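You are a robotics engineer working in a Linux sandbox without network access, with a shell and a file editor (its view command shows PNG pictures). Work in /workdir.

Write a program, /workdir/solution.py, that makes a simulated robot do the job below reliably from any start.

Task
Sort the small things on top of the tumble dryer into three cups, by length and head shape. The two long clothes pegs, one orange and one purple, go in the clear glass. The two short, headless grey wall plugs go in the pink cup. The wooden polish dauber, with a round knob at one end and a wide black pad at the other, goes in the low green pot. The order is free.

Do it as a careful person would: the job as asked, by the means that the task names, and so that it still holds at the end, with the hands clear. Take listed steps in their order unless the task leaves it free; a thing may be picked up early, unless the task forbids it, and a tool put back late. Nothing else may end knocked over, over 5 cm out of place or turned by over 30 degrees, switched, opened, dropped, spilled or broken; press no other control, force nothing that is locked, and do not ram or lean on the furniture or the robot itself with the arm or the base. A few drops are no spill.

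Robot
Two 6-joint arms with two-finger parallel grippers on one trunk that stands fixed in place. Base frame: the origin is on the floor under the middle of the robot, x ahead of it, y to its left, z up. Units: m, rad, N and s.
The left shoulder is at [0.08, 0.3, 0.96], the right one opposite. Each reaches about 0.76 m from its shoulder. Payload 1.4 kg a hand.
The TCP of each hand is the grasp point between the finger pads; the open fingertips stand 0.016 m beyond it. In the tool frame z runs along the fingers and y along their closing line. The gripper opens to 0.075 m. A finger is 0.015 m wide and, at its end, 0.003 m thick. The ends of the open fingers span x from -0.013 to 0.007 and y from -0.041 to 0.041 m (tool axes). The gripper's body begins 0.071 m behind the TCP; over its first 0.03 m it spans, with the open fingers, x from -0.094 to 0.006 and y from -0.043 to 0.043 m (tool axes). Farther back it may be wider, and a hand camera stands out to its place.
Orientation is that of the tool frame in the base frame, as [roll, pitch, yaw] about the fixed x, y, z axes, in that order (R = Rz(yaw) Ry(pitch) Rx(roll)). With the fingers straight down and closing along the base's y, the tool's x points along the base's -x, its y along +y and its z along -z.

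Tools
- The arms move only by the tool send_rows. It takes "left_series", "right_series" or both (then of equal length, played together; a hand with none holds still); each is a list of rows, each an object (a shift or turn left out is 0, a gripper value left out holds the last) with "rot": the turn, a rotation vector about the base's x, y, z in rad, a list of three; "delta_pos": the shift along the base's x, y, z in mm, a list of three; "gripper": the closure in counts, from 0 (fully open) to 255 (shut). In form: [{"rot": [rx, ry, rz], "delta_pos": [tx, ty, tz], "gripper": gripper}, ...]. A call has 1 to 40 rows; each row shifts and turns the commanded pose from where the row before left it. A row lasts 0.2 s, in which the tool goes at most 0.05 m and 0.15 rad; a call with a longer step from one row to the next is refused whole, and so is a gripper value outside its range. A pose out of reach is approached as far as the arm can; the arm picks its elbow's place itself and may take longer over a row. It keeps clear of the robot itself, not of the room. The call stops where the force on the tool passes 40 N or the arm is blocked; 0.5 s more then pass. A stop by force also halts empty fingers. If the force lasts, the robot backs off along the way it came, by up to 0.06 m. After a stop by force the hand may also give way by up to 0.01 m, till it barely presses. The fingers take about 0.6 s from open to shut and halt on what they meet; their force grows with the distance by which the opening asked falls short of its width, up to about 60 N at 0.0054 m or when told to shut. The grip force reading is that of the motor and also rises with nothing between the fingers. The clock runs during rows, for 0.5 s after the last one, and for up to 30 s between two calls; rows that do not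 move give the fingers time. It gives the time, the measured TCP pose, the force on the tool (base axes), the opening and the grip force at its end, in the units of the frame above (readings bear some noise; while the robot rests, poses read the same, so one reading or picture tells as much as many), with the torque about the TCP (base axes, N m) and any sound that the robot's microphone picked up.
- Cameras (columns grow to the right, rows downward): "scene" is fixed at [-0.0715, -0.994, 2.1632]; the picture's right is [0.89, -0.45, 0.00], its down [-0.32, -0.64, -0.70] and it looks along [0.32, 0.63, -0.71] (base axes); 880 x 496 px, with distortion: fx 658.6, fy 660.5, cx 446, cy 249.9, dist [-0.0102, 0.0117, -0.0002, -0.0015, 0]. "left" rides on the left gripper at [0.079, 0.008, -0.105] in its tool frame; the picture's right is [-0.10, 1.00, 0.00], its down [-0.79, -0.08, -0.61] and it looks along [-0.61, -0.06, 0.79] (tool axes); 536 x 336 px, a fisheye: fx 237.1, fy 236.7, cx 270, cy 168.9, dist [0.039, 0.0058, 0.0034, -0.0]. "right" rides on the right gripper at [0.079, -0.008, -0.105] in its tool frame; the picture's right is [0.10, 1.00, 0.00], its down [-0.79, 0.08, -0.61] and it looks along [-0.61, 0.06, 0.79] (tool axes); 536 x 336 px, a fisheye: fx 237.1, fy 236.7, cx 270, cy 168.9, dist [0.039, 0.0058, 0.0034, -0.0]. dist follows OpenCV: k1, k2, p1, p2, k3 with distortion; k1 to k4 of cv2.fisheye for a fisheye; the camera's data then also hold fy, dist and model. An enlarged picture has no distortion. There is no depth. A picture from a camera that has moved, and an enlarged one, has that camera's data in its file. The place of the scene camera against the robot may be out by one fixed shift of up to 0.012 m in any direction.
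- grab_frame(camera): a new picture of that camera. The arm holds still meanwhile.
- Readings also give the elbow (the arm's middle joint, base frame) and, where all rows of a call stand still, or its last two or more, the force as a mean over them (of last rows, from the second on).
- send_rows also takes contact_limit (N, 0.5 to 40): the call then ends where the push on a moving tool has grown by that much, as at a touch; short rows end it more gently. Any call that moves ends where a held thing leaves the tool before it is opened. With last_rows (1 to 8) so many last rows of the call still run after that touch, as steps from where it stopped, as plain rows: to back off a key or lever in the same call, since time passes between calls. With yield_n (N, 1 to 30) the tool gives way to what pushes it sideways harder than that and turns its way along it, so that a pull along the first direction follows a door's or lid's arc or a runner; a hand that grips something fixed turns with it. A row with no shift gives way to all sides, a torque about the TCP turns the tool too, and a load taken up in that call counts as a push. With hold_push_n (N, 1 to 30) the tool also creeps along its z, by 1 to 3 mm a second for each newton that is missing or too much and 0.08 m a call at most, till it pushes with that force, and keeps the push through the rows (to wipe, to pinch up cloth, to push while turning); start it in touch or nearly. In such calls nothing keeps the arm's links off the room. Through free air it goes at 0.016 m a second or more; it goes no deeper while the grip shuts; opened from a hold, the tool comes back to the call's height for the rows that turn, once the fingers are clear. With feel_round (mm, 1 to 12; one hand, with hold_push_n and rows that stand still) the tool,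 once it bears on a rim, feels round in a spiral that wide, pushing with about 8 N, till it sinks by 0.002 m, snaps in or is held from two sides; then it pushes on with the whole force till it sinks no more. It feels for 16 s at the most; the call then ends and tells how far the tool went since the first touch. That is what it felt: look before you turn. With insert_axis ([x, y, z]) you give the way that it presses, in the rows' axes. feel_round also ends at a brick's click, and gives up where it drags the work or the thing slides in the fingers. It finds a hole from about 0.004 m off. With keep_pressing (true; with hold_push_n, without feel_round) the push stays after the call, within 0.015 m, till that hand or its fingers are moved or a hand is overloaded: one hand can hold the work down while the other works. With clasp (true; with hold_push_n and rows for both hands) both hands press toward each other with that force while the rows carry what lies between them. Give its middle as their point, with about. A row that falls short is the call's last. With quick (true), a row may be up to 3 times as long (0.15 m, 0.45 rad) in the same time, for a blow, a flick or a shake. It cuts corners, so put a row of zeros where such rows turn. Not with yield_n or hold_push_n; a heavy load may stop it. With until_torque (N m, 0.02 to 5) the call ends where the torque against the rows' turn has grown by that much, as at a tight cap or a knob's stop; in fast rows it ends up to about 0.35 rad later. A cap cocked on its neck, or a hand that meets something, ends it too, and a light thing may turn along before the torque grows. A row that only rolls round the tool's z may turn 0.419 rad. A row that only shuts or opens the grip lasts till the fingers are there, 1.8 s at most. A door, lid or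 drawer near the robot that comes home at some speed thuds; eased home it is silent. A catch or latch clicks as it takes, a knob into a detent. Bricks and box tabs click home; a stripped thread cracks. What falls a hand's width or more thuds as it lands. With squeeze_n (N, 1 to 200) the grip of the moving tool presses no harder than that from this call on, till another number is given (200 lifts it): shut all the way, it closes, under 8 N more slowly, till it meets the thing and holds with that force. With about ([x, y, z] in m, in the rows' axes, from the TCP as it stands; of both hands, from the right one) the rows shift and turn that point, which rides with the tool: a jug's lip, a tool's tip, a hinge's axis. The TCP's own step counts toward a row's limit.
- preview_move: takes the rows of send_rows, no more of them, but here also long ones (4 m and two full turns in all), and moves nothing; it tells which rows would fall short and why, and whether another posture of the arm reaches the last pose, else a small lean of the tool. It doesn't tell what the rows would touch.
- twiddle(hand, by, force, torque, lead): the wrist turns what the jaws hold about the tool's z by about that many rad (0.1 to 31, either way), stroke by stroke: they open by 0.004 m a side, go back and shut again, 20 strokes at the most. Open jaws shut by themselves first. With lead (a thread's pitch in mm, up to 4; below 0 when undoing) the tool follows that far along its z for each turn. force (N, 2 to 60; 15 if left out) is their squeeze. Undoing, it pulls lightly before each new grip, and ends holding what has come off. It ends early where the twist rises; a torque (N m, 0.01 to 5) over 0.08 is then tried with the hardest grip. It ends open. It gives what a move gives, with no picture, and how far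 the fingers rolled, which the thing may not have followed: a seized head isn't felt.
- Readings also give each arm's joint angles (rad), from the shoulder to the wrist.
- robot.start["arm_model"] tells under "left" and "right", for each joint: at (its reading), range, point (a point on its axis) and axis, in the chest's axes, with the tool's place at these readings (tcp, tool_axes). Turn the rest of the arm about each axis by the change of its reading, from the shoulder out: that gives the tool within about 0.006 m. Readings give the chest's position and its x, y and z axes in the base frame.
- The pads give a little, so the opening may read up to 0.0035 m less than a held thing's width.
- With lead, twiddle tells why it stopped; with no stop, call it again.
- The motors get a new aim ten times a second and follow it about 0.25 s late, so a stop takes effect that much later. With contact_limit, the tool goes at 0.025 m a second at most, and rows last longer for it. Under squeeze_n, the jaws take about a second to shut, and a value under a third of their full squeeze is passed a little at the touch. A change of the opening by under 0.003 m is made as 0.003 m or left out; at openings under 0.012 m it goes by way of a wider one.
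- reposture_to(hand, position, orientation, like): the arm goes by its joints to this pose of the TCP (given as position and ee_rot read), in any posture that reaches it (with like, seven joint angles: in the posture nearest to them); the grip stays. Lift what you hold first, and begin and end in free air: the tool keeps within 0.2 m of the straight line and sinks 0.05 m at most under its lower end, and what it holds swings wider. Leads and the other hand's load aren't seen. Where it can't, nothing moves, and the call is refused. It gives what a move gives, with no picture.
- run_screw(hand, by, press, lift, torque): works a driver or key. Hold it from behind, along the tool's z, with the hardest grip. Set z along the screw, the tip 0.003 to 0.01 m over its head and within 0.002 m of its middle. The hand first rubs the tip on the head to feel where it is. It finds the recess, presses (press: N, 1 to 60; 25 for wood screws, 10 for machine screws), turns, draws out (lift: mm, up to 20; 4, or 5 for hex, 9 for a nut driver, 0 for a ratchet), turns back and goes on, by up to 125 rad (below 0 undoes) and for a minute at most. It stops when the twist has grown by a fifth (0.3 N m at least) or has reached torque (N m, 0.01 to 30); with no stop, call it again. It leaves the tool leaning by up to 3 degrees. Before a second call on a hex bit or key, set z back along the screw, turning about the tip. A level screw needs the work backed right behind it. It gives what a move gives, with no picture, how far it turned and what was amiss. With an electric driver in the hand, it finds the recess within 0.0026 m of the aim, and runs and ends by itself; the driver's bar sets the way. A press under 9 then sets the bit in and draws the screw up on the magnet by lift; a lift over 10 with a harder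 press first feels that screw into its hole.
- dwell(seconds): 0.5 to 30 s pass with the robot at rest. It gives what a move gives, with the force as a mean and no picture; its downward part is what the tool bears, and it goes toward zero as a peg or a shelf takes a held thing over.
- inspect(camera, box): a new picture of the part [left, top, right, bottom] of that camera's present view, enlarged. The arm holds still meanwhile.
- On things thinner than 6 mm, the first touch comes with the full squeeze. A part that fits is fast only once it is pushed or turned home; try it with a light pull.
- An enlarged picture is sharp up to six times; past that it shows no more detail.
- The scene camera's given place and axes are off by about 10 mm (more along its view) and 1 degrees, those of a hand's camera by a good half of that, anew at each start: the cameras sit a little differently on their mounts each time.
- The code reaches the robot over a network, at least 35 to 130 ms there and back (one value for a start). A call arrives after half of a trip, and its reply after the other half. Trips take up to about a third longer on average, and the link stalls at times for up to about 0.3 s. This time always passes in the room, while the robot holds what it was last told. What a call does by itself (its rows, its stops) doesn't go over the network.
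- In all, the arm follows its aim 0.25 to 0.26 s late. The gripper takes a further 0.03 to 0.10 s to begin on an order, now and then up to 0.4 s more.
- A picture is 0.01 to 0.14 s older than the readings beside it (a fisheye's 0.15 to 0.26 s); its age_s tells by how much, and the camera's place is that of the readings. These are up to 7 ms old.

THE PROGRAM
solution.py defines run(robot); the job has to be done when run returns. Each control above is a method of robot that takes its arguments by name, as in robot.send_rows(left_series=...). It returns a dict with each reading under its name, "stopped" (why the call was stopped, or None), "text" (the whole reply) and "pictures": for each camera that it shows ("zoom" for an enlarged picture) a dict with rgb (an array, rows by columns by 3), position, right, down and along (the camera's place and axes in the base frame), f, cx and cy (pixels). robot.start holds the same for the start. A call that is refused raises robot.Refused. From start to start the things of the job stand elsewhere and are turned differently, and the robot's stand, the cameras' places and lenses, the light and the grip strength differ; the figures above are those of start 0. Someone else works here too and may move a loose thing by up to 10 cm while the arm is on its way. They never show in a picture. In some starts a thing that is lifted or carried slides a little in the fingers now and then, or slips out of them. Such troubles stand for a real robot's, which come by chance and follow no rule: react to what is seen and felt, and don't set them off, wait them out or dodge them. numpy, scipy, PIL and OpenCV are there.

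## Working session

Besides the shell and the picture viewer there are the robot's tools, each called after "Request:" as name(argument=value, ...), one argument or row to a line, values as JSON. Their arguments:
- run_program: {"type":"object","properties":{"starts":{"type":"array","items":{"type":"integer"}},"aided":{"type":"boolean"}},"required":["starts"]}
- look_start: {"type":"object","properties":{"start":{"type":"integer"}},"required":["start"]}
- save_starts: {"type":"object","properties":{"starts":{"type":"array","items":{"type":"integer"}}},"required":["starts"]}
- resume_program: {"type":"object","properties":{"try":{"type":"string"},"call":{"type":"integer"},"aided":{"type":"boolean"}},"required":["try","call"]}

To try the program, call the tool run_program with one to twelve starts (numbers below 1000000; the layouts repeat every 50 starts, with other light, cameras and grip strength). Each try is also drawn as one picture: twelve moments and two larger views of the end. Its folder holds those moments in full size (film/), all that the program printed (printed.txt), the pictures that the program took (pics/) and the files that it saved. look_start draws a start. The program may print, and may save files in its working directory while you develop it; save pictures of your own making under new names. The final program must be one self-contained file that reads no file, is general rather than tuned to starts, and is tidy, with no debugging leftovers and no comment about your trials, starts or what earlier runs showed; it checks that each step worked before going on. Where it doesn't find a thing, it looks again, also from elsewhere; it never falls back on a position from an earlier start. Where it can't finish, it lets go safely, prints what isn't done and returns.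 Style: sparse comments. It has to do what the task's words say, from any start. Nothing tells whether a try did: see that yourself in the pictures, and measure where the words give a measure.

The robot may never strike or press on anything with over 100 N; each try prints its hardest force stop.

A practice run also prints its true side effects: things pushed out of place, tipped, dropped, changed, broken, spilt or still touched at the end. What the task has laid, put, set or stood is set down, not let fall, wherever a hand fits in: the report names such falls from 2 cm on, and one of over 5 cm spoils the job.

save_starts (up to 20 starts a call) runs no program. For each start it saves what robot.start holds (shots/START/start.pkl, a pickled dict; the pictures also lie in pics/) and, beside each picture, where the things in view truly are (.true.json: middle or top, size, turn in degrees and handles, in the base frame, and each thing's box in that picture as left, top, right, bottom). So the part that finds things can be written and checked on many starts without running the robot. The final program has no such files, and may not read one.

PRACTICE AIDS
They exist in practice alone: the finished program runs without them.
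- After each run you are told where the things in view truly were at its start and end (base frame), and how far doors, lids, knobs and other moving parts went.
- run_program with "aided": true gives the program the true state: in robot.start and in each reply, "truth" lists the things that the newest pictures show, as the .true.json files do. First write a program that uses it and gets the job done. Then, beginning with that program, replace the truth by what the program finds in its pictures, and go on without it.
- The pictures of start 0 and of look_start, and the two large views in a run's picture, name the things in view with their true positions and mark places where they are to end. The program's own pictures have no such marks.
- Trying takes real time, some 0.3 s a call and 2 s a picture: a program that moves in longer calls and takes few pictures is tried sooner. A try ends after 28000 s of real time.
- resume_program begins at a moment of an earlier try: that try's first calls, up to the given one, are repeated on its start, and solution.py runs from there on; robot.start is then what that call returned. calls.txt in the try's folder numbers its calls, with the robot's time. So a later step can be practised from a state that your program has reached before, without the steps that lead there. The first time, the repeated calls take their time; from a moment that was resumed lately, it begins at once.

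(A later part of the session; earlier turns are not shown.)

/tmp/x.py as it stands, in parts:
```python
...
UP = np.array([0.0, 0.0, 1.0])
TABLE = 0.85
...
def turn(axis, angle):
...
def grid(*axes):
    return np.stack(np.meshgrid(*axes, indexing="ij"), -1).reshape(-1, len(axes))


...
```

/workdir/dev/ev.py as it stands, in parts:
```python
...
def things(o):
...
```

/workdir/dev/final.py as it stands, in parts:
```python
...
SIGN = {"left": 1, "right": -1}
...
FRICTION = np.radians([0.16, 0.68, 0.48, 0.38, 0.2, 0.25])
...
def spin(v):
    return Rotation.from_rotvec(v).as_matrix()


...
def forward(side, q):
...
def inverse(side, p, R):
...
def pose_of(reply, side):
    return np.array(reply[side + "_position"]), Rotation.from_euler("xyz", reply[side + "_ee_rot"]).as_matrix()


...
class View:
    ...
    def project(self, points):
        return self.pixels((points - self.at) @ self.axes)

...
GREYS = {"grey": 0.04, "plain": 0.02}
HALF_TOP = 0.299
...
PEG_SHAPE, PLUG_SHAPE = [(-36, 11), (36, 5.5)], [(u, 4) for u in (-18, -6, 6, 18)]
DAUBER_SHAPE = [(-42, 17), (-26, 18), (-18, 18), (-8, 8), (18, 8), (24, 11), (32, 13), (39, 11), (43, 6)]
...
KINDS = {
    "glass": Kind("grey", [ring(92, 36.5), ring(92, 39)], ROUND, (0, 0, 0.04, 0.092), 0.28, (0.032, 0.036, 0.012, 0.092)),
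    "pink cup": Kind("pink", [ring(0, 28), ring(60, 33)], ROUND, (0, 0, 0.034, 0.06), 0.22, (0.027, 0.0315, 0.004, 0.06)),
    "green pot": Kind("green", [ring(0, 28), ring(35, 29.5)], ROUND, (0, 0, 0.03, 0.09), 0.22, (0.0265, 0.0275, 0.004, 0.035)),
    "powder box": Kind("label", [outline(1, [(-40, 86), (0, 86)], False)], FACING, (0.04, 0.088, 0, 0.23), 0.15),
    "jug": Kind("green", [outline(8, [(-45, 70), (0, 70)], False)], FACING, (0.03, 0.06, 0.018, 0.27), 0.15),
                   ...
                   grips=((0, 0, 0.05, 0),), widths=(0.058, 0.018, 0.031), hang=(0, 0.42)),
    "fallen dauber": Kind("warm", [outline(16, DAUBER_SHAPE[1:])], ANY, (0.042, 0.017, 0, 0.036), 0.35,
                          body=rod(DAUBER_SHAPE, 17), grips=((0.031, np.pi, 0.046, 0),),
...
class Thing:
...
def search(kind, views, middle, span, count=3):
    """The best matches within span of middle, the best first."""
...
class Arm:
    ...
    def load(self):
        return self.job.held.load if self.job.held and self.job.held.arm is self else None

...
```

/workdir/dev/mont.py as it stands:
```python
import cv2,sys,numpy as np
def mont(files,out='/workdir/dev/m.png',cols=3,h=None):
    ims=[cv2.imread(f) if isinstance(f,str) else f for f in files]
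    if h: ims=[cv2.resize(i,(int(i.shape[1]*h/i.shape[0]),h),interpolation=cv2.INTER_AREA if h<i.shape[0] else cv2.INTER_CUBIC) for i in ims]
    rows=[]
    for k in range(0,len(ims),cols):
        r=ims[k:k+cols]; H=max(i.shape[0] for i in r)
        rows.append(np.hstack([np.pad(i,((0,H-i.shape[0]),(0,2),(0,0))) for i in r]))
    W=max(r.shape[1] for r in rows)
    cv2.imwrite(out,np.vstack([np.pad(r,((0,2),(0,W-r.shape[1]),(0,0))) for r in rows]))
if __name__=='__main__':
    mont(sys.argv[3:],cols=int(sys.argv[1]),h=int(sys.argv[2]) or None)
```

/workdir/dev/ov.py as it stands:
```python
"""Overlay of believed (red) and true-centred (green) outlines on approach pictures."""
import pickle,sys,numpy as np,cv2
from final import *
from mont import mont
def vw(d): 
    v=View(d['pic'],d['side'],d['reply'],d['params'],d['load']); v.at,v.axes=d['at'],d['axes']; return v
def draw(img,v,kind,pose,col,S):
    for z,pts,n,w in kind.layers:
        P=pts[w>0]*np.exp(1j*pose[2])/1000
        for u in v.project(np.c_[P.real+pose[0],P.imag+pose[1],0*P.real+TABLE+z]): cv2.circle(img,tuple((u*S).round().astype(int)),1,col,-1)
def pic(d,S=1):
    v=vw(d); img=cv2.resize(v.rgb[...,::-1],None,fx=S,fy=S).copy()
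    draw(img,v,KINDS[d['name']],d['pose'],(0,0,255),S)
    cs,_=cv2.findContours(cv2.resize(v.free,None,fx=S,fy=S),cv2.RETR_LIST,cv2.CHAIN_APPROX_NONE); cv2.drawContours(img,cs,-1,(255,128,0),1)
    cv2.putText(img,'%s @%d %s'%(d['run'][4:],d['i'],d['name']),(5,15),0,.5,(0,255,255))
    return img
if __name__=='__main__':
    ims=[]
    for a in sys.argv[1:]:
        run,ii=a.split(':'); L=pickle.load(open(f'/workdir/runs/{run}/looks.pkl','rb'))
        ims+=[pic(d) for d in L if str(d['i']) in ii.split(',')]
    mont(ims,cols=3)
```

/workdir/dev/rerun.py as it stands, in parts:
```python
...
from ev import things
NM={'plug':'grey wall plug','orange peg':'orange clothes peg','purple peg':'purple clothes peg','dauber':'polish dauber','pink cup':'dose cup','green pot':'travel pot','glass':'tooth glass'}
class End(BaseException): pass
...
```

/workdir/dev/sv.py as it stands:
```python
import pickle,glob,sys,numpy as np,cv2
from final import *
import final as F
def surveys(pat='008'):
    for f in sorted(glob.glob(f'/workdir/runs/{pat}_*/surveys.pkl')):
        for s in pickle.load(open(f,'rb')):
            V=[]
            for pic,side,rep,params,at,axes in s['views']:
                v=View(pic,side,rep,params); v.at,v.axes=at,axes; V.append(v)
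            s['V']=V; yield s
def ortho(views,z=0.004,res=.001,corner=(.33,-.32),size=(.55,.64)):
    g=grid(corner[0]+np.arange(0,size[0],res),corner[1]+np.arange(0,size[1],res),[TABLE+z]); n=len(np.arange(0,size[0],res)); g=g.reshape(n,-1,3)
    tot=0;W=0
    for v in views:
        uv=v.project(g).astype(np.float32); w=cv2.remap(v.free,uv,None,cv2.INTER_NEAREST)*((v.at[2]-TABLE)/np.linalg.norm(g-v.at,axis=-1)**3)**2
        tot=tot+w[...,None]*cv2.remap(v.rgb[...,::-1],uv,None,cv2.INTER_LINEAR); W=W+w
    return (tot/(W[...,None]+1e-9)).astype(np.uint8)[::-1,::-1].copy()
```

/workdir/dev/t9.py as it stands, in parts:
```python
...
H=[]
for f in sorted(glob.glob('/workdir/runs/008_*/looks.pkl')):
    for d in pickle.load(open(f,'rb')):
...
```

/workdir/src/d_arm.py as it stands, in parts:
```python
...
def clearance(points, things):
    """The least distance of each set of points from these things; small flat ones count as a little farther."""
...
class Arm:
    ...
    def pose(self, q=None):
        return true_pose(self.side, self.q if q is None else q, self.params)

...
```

```bash
cd /workdir; cat runs/010_start0/log.txt
```

```text
up cmd [12.2 89.2 61.4] | [ 0.6  0.3 -0. ] [-1. -5.] | [0.7 0.2 0. ] [-1. -5.] | [0.7 0.1 0. ] [-0. -5.] F [-0.1, -0.9, -2.2]
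out cmd [39.4 60.  10.6] | [-0.5 -0.3  0.9] [-2.  5.] | [-0.5 -0.4  0.9] [-2.  5.] | [-0.5 -0.4  1. ] [-2.  5.] F [-6.7, -0.4, -2.5]
tilt 70 cmd [42.3 55.  12.6] | [-0.4 -0.4  0.4] [-1.  7.] | [-0.4 -0.4  0.4] [-1.  7.] | [-0.4 -0.5  0.4] [-1.  7.] F [-7.8, -0.4, -3.0]
e42 cmd [49.7 42.1 18.2] | [-0.5 -0.5  0.4] [-1.  8.] | [-0.5 -0.6  0.5] [-1.  8.] | [-0.4 -0.6  0.5] [-1.  8.] F [-6.6, 1.1, -1.3]
  down cmd [47.9 55.6  6.5] | [-0.3 -0.8 -1.4] [ 4. 16.] | [-0.3 -0.8 -1.4] [ 4. 16.] | [-0.4 -0.7 -1.5] [ 4. 15.] F [7.2, 0.5, 1.9]
  up   cmd [49.7 42.1 18.2] | [-0.6  0.1  0.1] [-1.  6.] | [-0.7  0.3 -0. ] [-1.  6.] | [-0.7  0.2  0. ] [-1.  6.] F [-8.2, 0.5, -2.7]
e36 cmd [53.  36.1 21. ] | [-0.2 -1.   0.6] [-1.  8.] | [-0.2 -1.   0.6] [-1.  8.] | [-0.3 -0.7  0.3] [-1.  8.] F [-8.4, -0.2, -2.7]
  down cmd [50.1 51.6  8.3] | [ 0.  -1.4 -0.7] [ 4. 13.] | [-0.  -1.3 -0.7] [ 4. 13.] | [-0.  -1.3 -0.7] [ 4. 13.] F [4.5, 0.6, 1.3]
  up   cmd [53.  36.1 21. ] | [ 0.2 -1.9  1.2] [-0.  8.] | [ 0.3 -2.1  1.3] [-0.  8.] | [ 0.1 -1.6  0.9] [-0.  8.] F [-9.1, 0.1, -3.0]
e33 cmd [54.6 33.  22.4] | [-0.  -1.3  0.8] [-0.  8.] | [-0.  -1.3  0.8] [-0.  8.] | [ 0.1 -1.5  0.9] [-0.  8.] F [-8.1, 0.3, -1.6]
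  down cmd [51.1 49.8  9.1] | [-0.1 -0.9 -1. ] [ 4. 13.] | [-0.1 -0.9 -1. ] [ 4. 13.] | [-0.1 -0.9 -1. ] [ 4. 12.] F [8.2, 0.2, 2.9]
  up   cmd [54.6 33.  22.4] | [-0.6  0.   0. ] [-1.  7.] | [-0.5 -0.2  0.2] [-1.  7.] | [-0.5 -0.3  0.2] [-1.  7.] F [-8.4, 0.7, -2.4]
e30 cmd [56.1 30.1 23.8] | [-0.8  0.2 -0.1] [-1.  7.] | [-0.3 -0.7  0.2] [-0.  8.] | [-0.3 -0.6  0.2] [-0.  7.] F [-1.1, 0.4, 0.0]
  down cmd [52.  48.3  9.8] | [-0.1 -0.8 -0.8] [ 3. 10.] | [-0.1 -0.7 -0.8] [ 3. 10.] | [-0.1 -0.7 -0.8] [ 3. 10.] F [6.6, 1.3, 2.2]
  up   cmd [56.1 30.1 23.8] | [-0.6  0.2  0. ] [-1.  6.] | [-0.6  0.   0.1] [-1.  6.] | [-0.6 -0.1  0.1] [-1.  6.] F [-8.7, -0.1, -2.9]
e28 cmd [57.2 28.  24.8] | [-0.9  0.4 -0.3] [-1.  8.] | [-0.8  0.4 -0.2] [-1.  8.] | [-0.8  0.2 -0.2] [-1.  8.] F [-6.7, -0.8, -2.4]
  down cmd [52.5 47.3 10.2] | [ 0.1 -0.9 -0.1] [2. 6.] | [ 0.  -0.8 -0.1] [2. 6.] | [ 0.  -0.8 -0.1] [2. 6.] F [7.8, 0.2, 2.1]
  up   cmd [57.2 28.  24.8] | [-0.6  0.3  0. ] [-1.  5.] | [-0.6  0.4 -0. ] [-1.  5.] | [-0.5  0.1  0.1] [-1.  5.] F [-8.7, -0.2, -2.5]
back cmd [42.3 55.  12.6] | [ 0.9 -0.9  0.9] [ 1. -6.] | [ 1.  -1.1  1.1] [ 1. -6.] | [ 1.  -1.1  1.1] [ 1. -6.] F [7.4, -0.1, 2.2]
tilt 25 cmd [32. 55. 68.] | [ 0.5  0.6 -0.5] [ 1. -7.] | [ 0.5  0.6 -0.5] [ 1. -7.] | [ 0.5  0.6 -0.5] [ 1. -7.] F [4.5, 0.4, -1.2]
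e42 cmd [39.9 42.1 73.1] | [-0.9  0.9 -0.6] [-1.  3.] | [-0.8  0.8 -0.6] [-1.  3.] | [-0.8  0.8 -0.6] [-1.  3.] F [-6.7, -0.1, -3.4]
  down cmd [35.7 59.7 59.7] | [ 0.8 -0.6  0.7] [-1. -4.] | [ 0.8 -0.6  0.7] [-1. -4.] | [ 0.8 -0.6  0.7] [-1. -4.] F [6.3, -0.1, 1.8]
  up   cmd [39.9 42.1 73.1] | [-0.5  0.1 -0.1] [-1.  4.] | [-0.5 -0.  -0. ] [-0.  4.] | [-0.5 -0.  -0. ] [-0.  4.] F [-6.9, -0.2, -3.7]
e36 cmd [43.3 36.  75.7] | [-0.6  0.2 -0.2] [-0.  4.] | [-0.6  0.1 -0.2] [-0.  4.] | [-0.5  0.1 -0.1] [-0.  4.] F [-6.4, 0.7, -2.8]
  down cmd [37.9 56.  61.1] | [0.5 0.2 0.2] [-1. -5.] | [0.5 0.2 0.2] [-1. -5.] | [0.4 0.3 0.2] [-1. -5.] F [6.9, -0.5, 2.0]
  up   cmd [43.3 36.  75.7] | [-0.9  0.7 -0.4] [-1.  4.] | [-0.9  0.8 -0.5] [-1.  4.] | [-1.   0.8 -0.5] [-1.  4.] F [-1.5, -0.2, 0.1]
e33 cmd [45. 33. 77.] | [-1.2  1.4 -0.9] [-1.  3.] | [-1.1  1.3 -0.8] [-1.  4.] | [-1.1  1.2 -0.8] [-1.  4.] F [-6.5, -0.4, -3.4]
  down cmd [38.9 54.4 61.7] | [0.8 0.  0.3] [-1. -7.] | [0.8 0.  0.3] [-1. -7.] | [0.7 0.1 0.3] [-1. -7.] F [6.8, 0.3, 1.6]
  up   cmd [45. 33. 77.] | [-1.1  1.4 -1. ] [-0.  3.] | [-1.1  1.4 -1. ] [-0.  3.] | [-1.1  1.3 -0.9] [-0.  3.] F [-5.9, 0.9, -3.1]
e30 cmd [46.7 29.9 78.4] | [-0.9  0.8 -0.5] [-1.  4.] | [-1.2  1.4 -0.9] [-1.  4.] | [-1.2  1.3 -0.9] [-0.  4.] F [-6.3, -0.4, -2.6]
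  down cmd [39.8 52.9 62.3] | [ 0.7 -0.   0.2] [-1. -6.] | [ 0.7 -0.   0.2] [-1. -6.] | [ 0.7 -0.1  0.3] [-1. -5.] F [4.9, 0.7, 1.5]
  up   cmd [46.7 29.9 78.4] | [-0.9  1.  -0.8] [0. 3.] | [-0.9  1.  -0.8] [0. 3.] | [-0.9  1.  -0.8] [0. 3.] F [-7.3, -0.8, -3.9]
e28 cmd [47.7 28.  79.3] | [-0.9  0.7 -0.6] [-0.  4.] | [-0.9  0.7 -0.6] [-0.  4.] | [-0.8  0.6 -0.5] [0. 4.] F [-6.0, 0.0, -2.2]
  down cmd [40.2 52.1 62.7] | [ 1.  -0.5  0.4] [ 0. -6.] | [ 1.  -0.5  0.4] [ 0. -6.] | [ 1.  -0.4  0.4] [-0. -6.] F [6.8, 0.4, 1.3]
  up   cmd [47.7 28.  79.3] | [-0.9  1.2 -0.9] [1. 2.] | [-0.8  1.  -0.8] [1. 2.] | [-1.   1.4 -1.1] [1. 2.] F [-5.0, -1.1, -2.6]
back cmd [32. 55. 68.] | [ 0.9 -0.6  0.6] [ 0. -4.] | [ 0.8 -0.6  0.6] [ 0. -4.] | [ 0.8 -0.6  0.6] [ 0. -4.] F [7.6, 0.2, 3.1]
```

```bash
cd /workdir/dev; cat > t14.py <<'EOF'
import pickle,glob,sys,numpy as np
from final import *
np.set_printoptions(precision=1,suppress=True,linewidth=220)
for f in sorted(glob.glob(f'/workdir/runs/{sys.argv[1]}_*/calls.pkl')):
  st,calls=pickle.load(open(f,'rb')); out=''
  for side in SIGN:
    p,R=pose_of(st,side); q=inverse(side,p,R); slip=np.zeros(6); hist=[]; lost=False
    for i,(n,k,o) in enumerate(calls):
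        if n!='send_rows' or side+'_series' not in k or 'gripper' in k[side+'_series'][0]: continue
        Q=[]
        for r in k[side+'_series']:
            p=p+np.array(r.get('delta_pos',[0,0,0]))/1000; R=spin(r.get('rot',[0,0,0]))@R; q1=inverse(side,p,R); slip=np.clip(slip+(q1-q)/(FRICTION+.001),-1,1); q=q1; Q.append(q)
        m=pose_of(o,side); res=(forward(side,q-FRICTION*slip)[0]-m[0])*1000; Q=np.degrees(Q)
        hist.append((i+1,res,Q[:,2].min(),np.abs(Q[:,3]).max()))
        if o['stopped']: p,R=m; q=inverse(side,p,R); slip*=0; break
        if len(hist)>3 and all(np.linalg.norm(h[1])>11 for h in hist[-4:]):
            out+=' | %s lost @%d %s elbow min %s wrist max %s'%(side,hist[-4][0],hist[-1][1],np.array([h[2] for h in hist[-6:]]).round(),np.array([h[3] for h in hist[-6:]]).round()); lost=True; break
    if not lost:
        r=np.array([h[1] for h in hist]); out+=' | %s ok n%d mean %s p90 %.0f last %s minelbow %.0f'%(side[0],len(r),r.mean(0),np.percentile(np.linalg.norm(r,axis=1),90),r[-8:].mean(0),min(h[2] for h in hist))
  print(f.split('/')[3][4:],out)
EOF
python t14.py '00[78]'
```

```text
start0  | l ok n47 mean [0.1 0.1 0.6] p90 4 last [-0.4  0.8  0.2] minelbow 35 | r ok n61 mean [ 0.5 -0.1  0.3] p90 5 last [-0.4 -0.4 -0.6] minelbow 27
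start3  | l ok n45 mean [0.6 0.3 0.8] p90 7 last [ 0.3 -0.1 -1.4] minelbow 26 | r ok n61 mean [-0.1  0.2  1.1] p90 4 last [-0.   0.4  1.6] minelbow 27
start1  | l ok n62 mean [ 0.2 -0.   1.1] p90 5 last [ 0.2 -0.7  1.8] minelbow 24 | r ok n53 mean [-0.3  0.5  1.6] p90 7 last [0.3 0.7 0. ] minelbow 28
start10  | l ok n59 mean [ 1.1 -0.2  1.8] p90 8 last [1.4 0.1 2.9] minelbow 23 | r ok n46 mean [-0.  -0.   1.8] p90 6 last [-0.7 -0.8  0.9] minelbow 27
start15  | l ok n34 mean [ 0.3 -0.8  3.2] p90 13 last [ 1.6 -0.7 11.1] minelbow 25 | right lost @450 [-4.6  5.6 13.3] elbow min [90. 79. 69. 71. 60. 62.] wrist max [71. 79. 74. 57. 74. 70.]
start21  | l ok n89 mean [ 0.3 -0.6  1.7] p90 5 last [-1.1 -1.6  1.2] minelbow 24 | r ok n82 mean [-3.1 -1.   0.5] p90 16 last [-5.4 -1.5 -0.8] minelbow 26
start22  | l ok n120 mean [ 0.2 -0.   2.4] p90 9 last [-0.2 -0.2  0.3] minelbow 22 | right lost @42 [ -7.   -2.  -33.3] elbow min [24. 27. 27. 26. 26. 27.] wrist max [22. 19. 26. 28. 29. 27.]
start30  | l ok n50 mean [ 0.5 -0.1  0.8] p90 6 last [ 0.6 -1.2  2.4] minelbow 24 | r ok n59 mean [ 0.3 -0.2  1.5] p90 6 last [-0.3 -1.1  1.8] minelbow 25
start31  | l ok n89 mean [ 0.9 -0.6  2.4] p90 7 last [ 0.6 -0.   2.4] minelbow 21 | r ok n76 mean [0.3 0.7 1.1] p90 4 last [0.7 1.  0.7] minelbow 27
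start4  | l ok n128 mean [ 1.  -0.   0.9] p90 6 last [ 1.5 -0.5 -1.8] minelbow 21 | r ok n79 mean [ 0.  -0.7  0.5] p90 4 last [ 0.9 -0.8  1.1] minelbow 27
start5  | l ok n39 mean [0.5 0.4 1.1] p90 3 last [ 0.  -0.2  1.7] minelbow 44 | r ok n51 mean [0.8 0.4 2.1] p90 6 last [0.4 0.7 1.3] minelbow 24
start8  | l ok n56 mean [ 0.3 -0.2  2.1] p90 5 last [-0.9 -0.4  0.9] minelbow 22 | r ok n43 mean [ 0.6 -0.1  0.2] p90 7 last [1.6 0.4 2.7] minelbow 25
```

```bash
cd /workdir/dev; cat > slide.py <<'EOF'
"""The held thing's true place in the read tool frame, call by call."""
import pickle,glob,sys,numpy as np
from final import *
from ev import things
for f in sorted(glob.glob(f'/workdir/runs/{sys.argv[1]}_*/calls.pkl')):
    st,calls=pickle.load(open(f,'rb')); cur=None; out=[]
    for i,(n,k,o) in enumerate(calls):
        if n!='send_rows': continue
        side='left' if 'left_series' in k else 'right'; p,R=pose_of(o,side); r=k[side+'_series'][0]; w=o[side+'_width']
        if 'gripper' in r:
            if cur and cur['L']:
                L=np.array(cur['L']); j=np.linalg.norm(np.diff(L[:,1:4],axis=0),axis=1) if len(L)>1 else [0]
                out.append('%s%s w%.0f-%.0f jump %.0f@%d'%(cur['n'][:2],side[0],L[:,4].max(),L[:,4].min(),max(j),L[min(np.argmax(j)+1,len(L)-1),0]))
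            cur=None
            if r['gripper']==255 and w>.003:
                c=[(np.linalg.norm(x[0]/1000-p),m) for m,l in things(o).items() for x in l if 'cup' not in m and 'pot' not in m and 'glass' not in m]
                cur=dict(n=min(c)[1],L=[],side=side) if c else None
        if cur and side==cur['side']:
            l=[R.T@(x[0]-p*1000) for x in things(o).get(cur['n'],[])]
            if l: cur['L'].append(np.r_[i+1,min(l,key=np.linalg.norm),w*1000])
    print(f.split('/')[3][4:],' | '.join(out))
EOF
python slide.py '00[78]'
```

```text
start0 por w24-24 jump 2@39 | orr w11-11 jump 8@63 | pur w12-11 jump 2@85 | grl w7-7 jump 4@108 | grl w8-8 jump 2@139
start3 por w25-25 jump 10@41 | orr w11-11 jump 14@62 | pur w11-11 jump 11@83 | grl w7-7 jump 15@107 | grl w7-7 jump 14@130
start1 pol w25-24 jump 3@37 | orr w11-11 jump 22@58 | pur w11-11 jump 47@82 | grl w7-7 jump 12@129 | grl w7-7 jump 10@153
start10 pol w24-24 jump 8@40 | orr w11-11 jump 6@70 | pur w11-11 jump 2@95 | grl w8-7 jump 5@113 | grl w7-7 jump 5@134
start15 pol w25-25 jump 58@38 | orr w11-11 jump 2@61 | pur w11-11 jump 3@80 | grl w7-7 jump 50@101 | grl w7-7 jump 32@178 | grl w7-7 jump 42@419 | grl w7-7 jump 34@575 | grl w7-7 jump 33@767
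start21 pol w24-24 jump 7@45 | orr w11-11 jump 20@70 | grl w7-7 jump 20@139 | grl w7-7 jump 8@160
start22 por w24-24 jump 62@38 | orr w11-11 jump 47@65 | pur w11-11 jump 39@94 | grl w7-7 jump 52@161 | grr w7-7 jump 17@260 | grl w7-7 jump 51@319 | grl w7-7 jump 41@364
start30 por w25-25 jump 3@44 | orr w11-11 jump 10@61 | pur w11-11 jump 5@82 | grl w7-7 jump 14@114 | grl w7-7 jump 3@136
start31 orr w13-13 jump 3@72 | pur w11-11 jump 6@120 | grl w7-7 jump 3@178 | grl w7-7 jump 4@198 | pol w24-24 jump 2@223 | pul w11-11 jump 7@241
start4 pol w25-25 jump 3@42 | orr w11-11 jump 4@60 | pur w11-11 jump 5@80 | grl w7-7 jump 4@103 | grl w7-7 jump 2@123
start5 por w24-24 jump 5@37 | orr w11-11 jump 10@56 | pur w11-11 jump 4@76 | grl w7-7 jump 4@96 | grl w7-7 jump 2@116
start8 pol w24-24 jump 3@38 | orr w11-11 jump 2@58 | pur w11-11 jump 4@81 | grl w7-7 jump 2@109 | grl w7-7 jump 3@125
```

```bash
cd /workdir/dev; cat > sl2.py <<'EOF'
import pickle,sys,numpy as np
from final import *
from ev import things
np.set_printoptions(precision=0,suppress=True)
st,calls=pickle.load(open(f'/workdir/runs/{sys.argv[1]}/calls.pkl','rb')); side=sys.argv[2]
for i,(n,k,o) in enumerate(calls):
    if int(sys.argv[3])<=i+1<=int(sys.argv[4]) and n=='send_rows' and side+'_series' in k:
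        p,R=pose_of(o,side); l=[(R.T@(x[0]-p*1000),x[1]) for m,L in things(o).items() if sys.argv[5] in m for x in L]
        print(i+1,len(k[side+'_series']),'q',np.degrees(inverse(side,p,R))[1:4],'in hand %s t%d'%min(l,key=lambda x:np.linalg.norm(x[0])) if l else None,'F',np.array(o[side+'_force']),'w%.1f'%(1000*o[side+'_width']))
EOF
python sl2.py 008_start22 right 34 48 dauber; python sl2.py 008_start1 right 78 90 purple;  python sl2.py 007_start3 left 102 116 plug
```

```text
34 5 q [38. 89. -5.] in hand [10.  6. 12.] t0 F [ 0. -0.  1.] w57.8
35 1 q [38. 89. -5.] in hand [ 7.  6. 10.] t0 F [-1. -1.  2.] w24.3
36 8 q [36. 86.  1.] in hand [ 8.  7. 11.] t0 F [-1.  0. -3.] w24.3
37 6 q [33. 69. 21.] in hand [ 8.  8. 10.] t1 F [ 2.  1. -2.] w24.3
38 6 q [67. 21. 22.] in hand [-53.   8.  -1.] t18 F [5. 2. 1.] w24.3
40 8 q [67. 30. 19.] in hand [ 7. 10.  2.] t7 F [-0.  0.  1.] w24.3
42 8 q [70. 27. 21.] in hand [15. 10. -1.] t0 F [-1.  0.  4.] w24.3
43 7 q [71. 28. 22.] in hand [12.  8.  1.] t1 F [-9. -3.  3.] w24.3
44 11 q [71. 27. 23.] in hand [14.  9.  0.] t1 F [-3. -0.  4.] w24.3
45 6 q [66. 37. 13.] in hand [34. 10.  3.] t0 F [-4. -0.  2.] w24.3
46 6 q [68. 37. 11.] in hand [11.  9.  2.] t0 F [ 0. -0.  4.] w24.3
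47 4 q [69. 37. 10.] in hand [11.  8.  2.] t0 F [0. 1. 2.] w24.3
48 1 q [69. 36. 11.] in hand [8. 9. 1.] t0 F [-2. -1.  2.] w50.2
78 25 q [55. 31. 33.] in hand [ 42. -14.  20.] t67 F [-6. -2. -4.] w11.2
80 3 q [53. 36. 28.] in hand [ 22. -14.  18.] t70 F [16.  6.  4.] w11.2
82 3 q [55. 26. 34.] in hand [ 68. -15.  26.] t66 F [-11.  -5.  -4.] w11.2
83 14 q [51. 27. 69.] in hand [33.  3. 24.] t33 F [-2. -3. -3.] w11.2
85 9 q [40. 62. 44.] in hand [ 26. -14.  23.] t42 F [6. 8. 4.] w11.2
87 20 q [55. 29. 33.] in hand [ 53. -11.  23.] t67 F [-11.  -5.  -4.] w11.2
89 18 q [50. 44. 52.] in hand [26. -1. 28.] t37 F [-2. -3. -1.] w11.2
102 2 q [51. 55. 67.] in hand [ 8.  2. 29.] t0 F [-2.  0. -3.] w34.0
103 6 q [51. 57. 64.] in hand [ 9.  0. 19.] t0 F [0. 0. 1.] w34.0
104 1 q [51. 58. 64.] in hand [ 9. -2. 17.] t2 F [-2.  0.  1.] w7.1
105 6 q [51. 50. 72.] in hand [ 9. -2. 18.] t3 F [-3.  1. -1.] w7.1
106 6 q [47. 39. 81.] in hand [ 8. -2. 19.] t7 F [ 1. -0. -1.] w7.1
107 20 q [54. 28. 47.] in hand [21.  5. 20.] t58 F [ 4. -2.  1.] w7.1
109 5 q [59. 32. 45.] in hand [19.  5. 21.] t50 F [12. -5.  2.] w7.1
111 4 q [56. 31. 45.] in hand [20.  6. 21.] t54 F [ 6. -2.  0.] w7.1
112 5 q [57. 34. 44.] in hand [18.  5. 21.] t51 F [ 2. -0.  1.] w7.0
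113 3 q [57. 32. 45.] in hand [19.  4. 21.] t53 F [-4.  2. -1.] w7.0
114 6 q [56. 45. 34.] in hand [17.  3. 23.] t51 F [ 5. -3. -0.] w7.0
115 2 q [55. 48. 32.] in hand [17.  4. 23.] t51 F [10. -5.  2.] w7.0
116 2 q [55. 49. 30.] in hand [16.  4. 22.] t52 F [-4.  2. -2.] w7.0
```

```bash
cd /workdir/dev; cat > t15.py <<'EOF'
from sv import *
from rerun import NM
R={}
for s in surveys(sys.argv[1] if len(sys.argv)>1 else '008'):
    cups=[c for n in('dose cup','travel pot','tooth glass') for c in s['true'].get(n,[])]
    for name in ('glass','pink cup','green pot','dauber','fallen dauber','orange peg','purple peg','plug'):
        k=KINDS[name]; base=name.replace('fallen ',''); true=s['true'].get(NM[base],[]) if name==base else []
        if not k.hollow: true=[p for p in true if not any(np.linalg.norm(p[:2]-c[:2])<.035 for c in cups)]
        others=[]
        for n,p,d in s['found']:
            if n==base: break
            if p is not None: others.append(Thing(n,KINDS[n],p))
        r=R.setdefault(name,dict(T=[],F=[])); n=0; tag='%s@%d'%(s['run'][9:],s['i'])
        for m in search(k,s['V'],s['middle'],HALF_TOP,4):
            e=min([np.linalg.norm(p[:2]-m.pose[:2]) for p in true]+[1])*1000
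            if clearance(np.r_[m.pose[:2],TABLE][None],others)>.008 and np.abs(m.pose[:2]-s['middle']).max()<HALF_TOP:
                if e<12: r['T'].append((m.score,tag,e)); n+=1
                elif e>25 or not true: r['F'].append((m.score,tag+'(%d,%d)'%tuple(m.pose[:2]*1000)))
        r['T']+=[(0,tag,0)]*(len(true)-n)
for n,r in R.items():
    print(n,KINDS[n].least,'true',' '.join('%.2f:%s'%x[:2] for x in sorted(r['T'])[:6]),'med %.2f err mean %.1f max %.1f'%(np.median([x[0] for x in r['T']]),np.mean([x[2] for x in r['T']]),max(x[2] for x in r['T'])) if r['T'] else '','\n      false',' '.join('%.2f:%s'%x for x in sorted(r['F'])[::-1][:4]))
EOF
export OMP_NUM_THREADS=1 OPENBLAS_NUM_THREADS=1; time python t15.py
```

```text
glass 0.28 true 0.34:22@289 0.36:22@138 0.38:22@248 0.44:15@159 0.45:1@188 0.46:22@26 med 0.58 err mean 1.6 max 5.0 
      false 0.25:4@26(778,250) 0.25:21@298(736,164) 0.25:21@269(736,164) 0.25:21@26(732,161)
pink cup 0.22 true 0.08:22@138 0.10:22@26 0.11:5@26 0.12:15@159 0.12:15@207 0.12:15@263 med 0.42 err mean 4.5 max 11.7 
      false 0.13:15@159(719,225) 0.11:15@26(823,243) 0.10:5@26(551,234) 0.10:15@207(818,244)
green pot 0.22 true 0.17:15@285 0.20:15@263 0.21:15@207 0.21:15@137 0.23:30@171 0.25:21@298 med 0.32 err mean 3.2 max 7.8 
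      false 0.22:15@26(851,161) 0.21:21@26(793,106) 0.21:4@289(905,294) 0.20:1@26(782,163)
dauber 0.28 true 0.44:31@26 0.46:31@61 0.46:15@26 0.46:30@26 0.46:21@26 0.47:31@166 med 0.47 err mean 2.4 max 4.5 
      false 0.23:15@137(749,0) 0.22:15@263(750,0) 0.21:15@285(745,0) 0.21:15@207(749,0)
fallen dauber 0.35 true   
      false 0.39:30@26(489,-64) 0.36:5@26(411,-152) 0.35:30@26(486,-48) 0.35:1@26(535,-163)
orange peg 0.3 true 0.48:31@26 0.49:22@26 0.51:8@26 0.52:1@26 0.57:15@26 0.57:4@26 med 0.57 err mean 5.5 max 6.7 
      false 0.28:30@171(760,-225) 0.24:30@26(478,-22) 0.23:31@61(505,-60) 0.21:10@26(463,-24)
purple peg 0.3 true 0.49:15@26 0.52:22@26 0.54:21@26 0.55:21@298 0.55:21@221 0.55:30@26 med 0.57 err mean 5.3 max 7.1 
      false 0.28:15@285(687,-230) 0.26:15@285(697,-228) 0.25:22@138(742,-298) 0.25:22@289(749,-298)
plug 0.2 true 0.27:22@26 0.27:1@26 0.29:22@138 0.29:30@26 0.29:21@127 0.30:21@26 med 0.42 err mean 2.0 max 4.5 
      false 0.33:21@26(529,-12) 0.30:4@249(520,-3) 0.29:4@156(518,-2) 0.28:4@289(521,-2)
real	1m24.610s
user	1m30.647s
sys	0m4.414s
```

```bash
cd /workdir/dev; cat > sil.py <<'EOF'
from sv import *
from ov import vw
from rerun import NM
GREYS['plain']=.015
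def sections(profile,count=16):
    a=np.arange(count)*2*np.pi/count
    return np.array([[(r*np.cos(t),r*np.sin(t),z) for t in a] for z,r in profile])/1000
SH={'glass':sections([(91,38),(92,38)],32),'pink cup':sections([(0,28),(60,33)],32),'green pot':sections([(0,28),(35,29.5)],32),
    'dauber':sections([(u+42,r) for u,r in DAUBER_SHAPE[1:]]),'plug':sections(PLUG_SHAPE)[...,::-1]+.004*UP,
    'orange peg':KINDS['orange peg'].body.reshape(-1,4,3),'purple peg':KINDS['orange peg'].body.reshape(-1,4,3)}
def edges(image,cue,scale=1):
    image=cv2.GaussianBlur(image,None,.8 if cue in GREYS else 1.2)
    if cue=='plain': image=image-cv2.GaussianBlur(cv2.medianBlur((45*image).astype(np.uint8),2*int(7*scale+.5)+1)/np.float32(45),None,.7)
    slope=(cv2.Sobel(image,-1,1,0)+1j*cv2.Sobel(image,-1,0,1))/8
    slope/=np.sqrt(slope.real**2+slope.imag**2+GREYS.get(cue,.1)**2)
    return slope*slope if cue in GREYS else -slope
def silhouette(uv):
    corner=uv.min((0,1))-2
    canvas=np.zeros((4*(uv.max((0,1))-corner+2)).astype(int)[::-1],np.uint8)
    for pair in zip(uv,uv[1:]): cv2.fillConvexPoly(canvas,cv2.convexHull((4*(np.vstack(pair)-corner)).round().astype(np.int32)),1)
    contour=max(cv2.findContours(canvas,cv2.RETR_EXTERNAL,cv2.CHAIN_APPROX_NONE)[0],key=len)[::8,0]/4+corner
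    t=(np.roll(contour,-1,0)-np.roll(contour,1,0))@[1,1j]
    return contour,1j*t/(abs(t)+1e-9)
def fit(name,pose,views,shifts,size=True,blur=1):
    cue=KINDS[name].cue; shape=SH[name]@turn(2,pose[2]).T+np.r_[pose[:2],TABLE]; c=shape.mean((0,1)); tot=seen=whole=0
    for v in views:
        d=np.linalg.norm(c-v.at); uc=v.project(c)
        if not(-40<uc[0]<576 and -40<uc[1]<376): continue
        uv,n=silhouette(v.project(shape))
        key=(cue,round(v.focal[0]/d/1000*2) if cue=='plain' else 0); C=v.__dict__.setdefault('E',{})
        if key not in C:
            f=edges(v.cues[cue],cue,v.focal[0]/d/1000)*(1-v.coloured if cue=='plain' else 1)
            C[key]=cv2.GaussianBlur(np.dstack([f.real,f.imag]).astype(np.float32),None,blur)*v.free[...,None]
        k=(d/np.linalg.norm(c+shifts-v.at,axis=1))[:,None,None] if size else 1
        m=(v.project(c+shifts)[:,None]+k*(uv-uc)).astype(np.float32)
        n=n**(2 if cue in GREYS else 1); s=cv2.remap(C[key],m,None,cv2.INTER_LINEAR)
        tot=tot+s[...,0]@n.real+s[...,1]@n.imag; seen=seen+cv2.remap(v.free,m,None,cv2.INTER_NEAREST).sum(1); whole+=len(n)
    return tot,seen,whole
if __name__=='__main__':
  rng=np.random.default_rng(0); a=np.arange(-.014,.0141,.002); shifts=grid(a,a,a[2:-2]); R={}
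  for f in sorted(glob.glob('/workdir/runs/008_*/looks.pkl')):
    for d in pickle.load(open(f,'rb')):
        if d['q'][2]<.52: continue
        v=vw(d); name=d['name']; st=d['pose'].copy()
        if not d['true']: continue
        t=min(d['true'],key=lambda t:np.linalg.norm(t[:2]-st[:2])); e=np.linalg.norm(t[:2]-st[:2])*1000
        if 'peg' not in name and e<20: st[:2]=t[:2]
        r=R.setdefault(name,dict(T=[],F=[])); tag='%s@%d'%(d['run'][9:],d['i'])
        def one(pose):
            tot,seen,whole=fit(name,pose,[v],shifts)
            if not whole: return 0,0,np.zeros(3)
            sc=tot/np.maximum(seen,.5*whole); k=(sc-.06*(np.linalg.norm(shifts,axis=1)/.01)**2).argmax(); return sc[k],seen[len(shifts)//2]/whole,shifts[k]*1000
        sc,sh,s=one(st)
        if sh>.5: r['T' if e<20 else 'F'].append((sc,tag,sh,s,d['q'][0]))
        for _ in range(4):
            an=rng.uniform(0,7); p=st+np.r_[rng.uniform(.04,.1)*np.array([np.cos(an),np.sin(an)]),0]
            if np.abs(p[:2]-[.65,0]).max()<.28 and min(np.linalg.norm(t[:2]-p[:2]) for t in d['true'])>.03:
                sc,sh,s=one(p)
                if sh>.5: r['F'].append((sc,tag+'r',sh,s))
  for n,r in R.items():
    S=np.array([turn(2,-x[4])@x[3] for x in r['T']])
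    print(n,len(r['T']),'true',' '.join('%.2f:%s'%x[:2] for x in sorted(r['T'],key=lambda x:x[0])[:5]),'med %.2f'%np.median([x[0] for x in r['T']]),'shift',S.mean(0).round(1),S.std(0).round(1),np.abs(S).max(0).round(),
          '\n      false',len(r['F']),' '.join('%.2f:%s'%x[:2] for x in sorted(r['F'],key=lambda x:-x[0])[:5]),'med %.2f'%np.median([x[0] for x in r['F']]))
EOF
export OMP_NUM_THREADS=1 OPENBLAS_NUM_THREADS=1; time python sil.py
```

```text
dauber 14 true 0.51:31@213 0.53:31@30 0.55:31@32 0.62:10@32 0.63:15@32 med 0.68 shift [ 2.  1. -2.] [3. 1. 2.] [8. 2. 6.] 
      false 60 0.31:15@32r 0.26:4@32r 0.26:30@31r 0.26:4@32r 0.24:31@32r med 0.02
green pot 2 true 0.82:1@41 0.83:5@40 med 0.83 shift [-3.  3. -1.] [3. 1. 1.] [6. 4. 2.] 
      false 13 0.28:21@41r 0.26:21@41r 0.23:8@41r 0.15:21@41r 0.11:1@41r med 0.06
orange peg 20 true 0.64:8@53 0.70:4@53 0.70:30@53 0.71:31@66 0.71:10@64 med 0.76 shift [-0.  0. -1.] [1. 1. 2.] [3. 3. 4.] 
      false 76 0.20:30@51r 0.19:10@64r 0.17:31@66r 0.14:15@55r 0.12:22@55r med 0.00
glass 31 true 0.23:1@96 0.50:1@59 0.54:4@63 0.57:1@81 0.58:22@73 med 0.65 shift [ 1. -1. -0.] [4. 2. 4.] [10. 12. 10.] 
      false 79 0.51:21@71r 0.40:15@64r 0.40:1@59r 0.39:31@112r 0.39:4@63r med 0.19
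purple peg 25 true 0.54:21@187 0.64:21@99 0.67:10@83 0.67:31@234 0.67:31@232 med 0.73 shift [ 2. -0. -3.] [4. 2. 5.] [14.  4. 10.] 
      false 81 0.78:21@242 0.74:21@187r 0.69:21@99r 0.47:21@87 0.47:31@234r med 0.00
plug 38 true 0.11:22@219 0.28:30@98 0.45:1@138 0.45:30@128 0.45:30@107 med 0.69 shift [ 1.  1. -2.] [3. 2. 3.] [7. 6. 8.] 
      false 135 0.49:4@259 0.34:22@105r 0.33:21@154r 0.25:30@96r 0.25:15@235 med 0.02
pink cup 26 true 0.13:22@153 0.34:22@171 0.64:22@178 0.67:22@162 0.70:22@180 med 0.78 shift [-2.  2. -1.] [6. 2. 4.] [15.  5. 10.] 
      false 79 0.50:22@178r 0.47:22@178r 0.27:4@106r 0.17:8@128r 0.17:1@156r med 0.03
real	0m8.497s
user	0m9.207s
sys	0m0.447s
```

```bash
cd /workdir/dev; python ov.py 008_start1:96,59 008_start22:153,171,178 008_start21:71 008_start4:259 008_start30:98 008_start31:213
```

```text
(no output)
```

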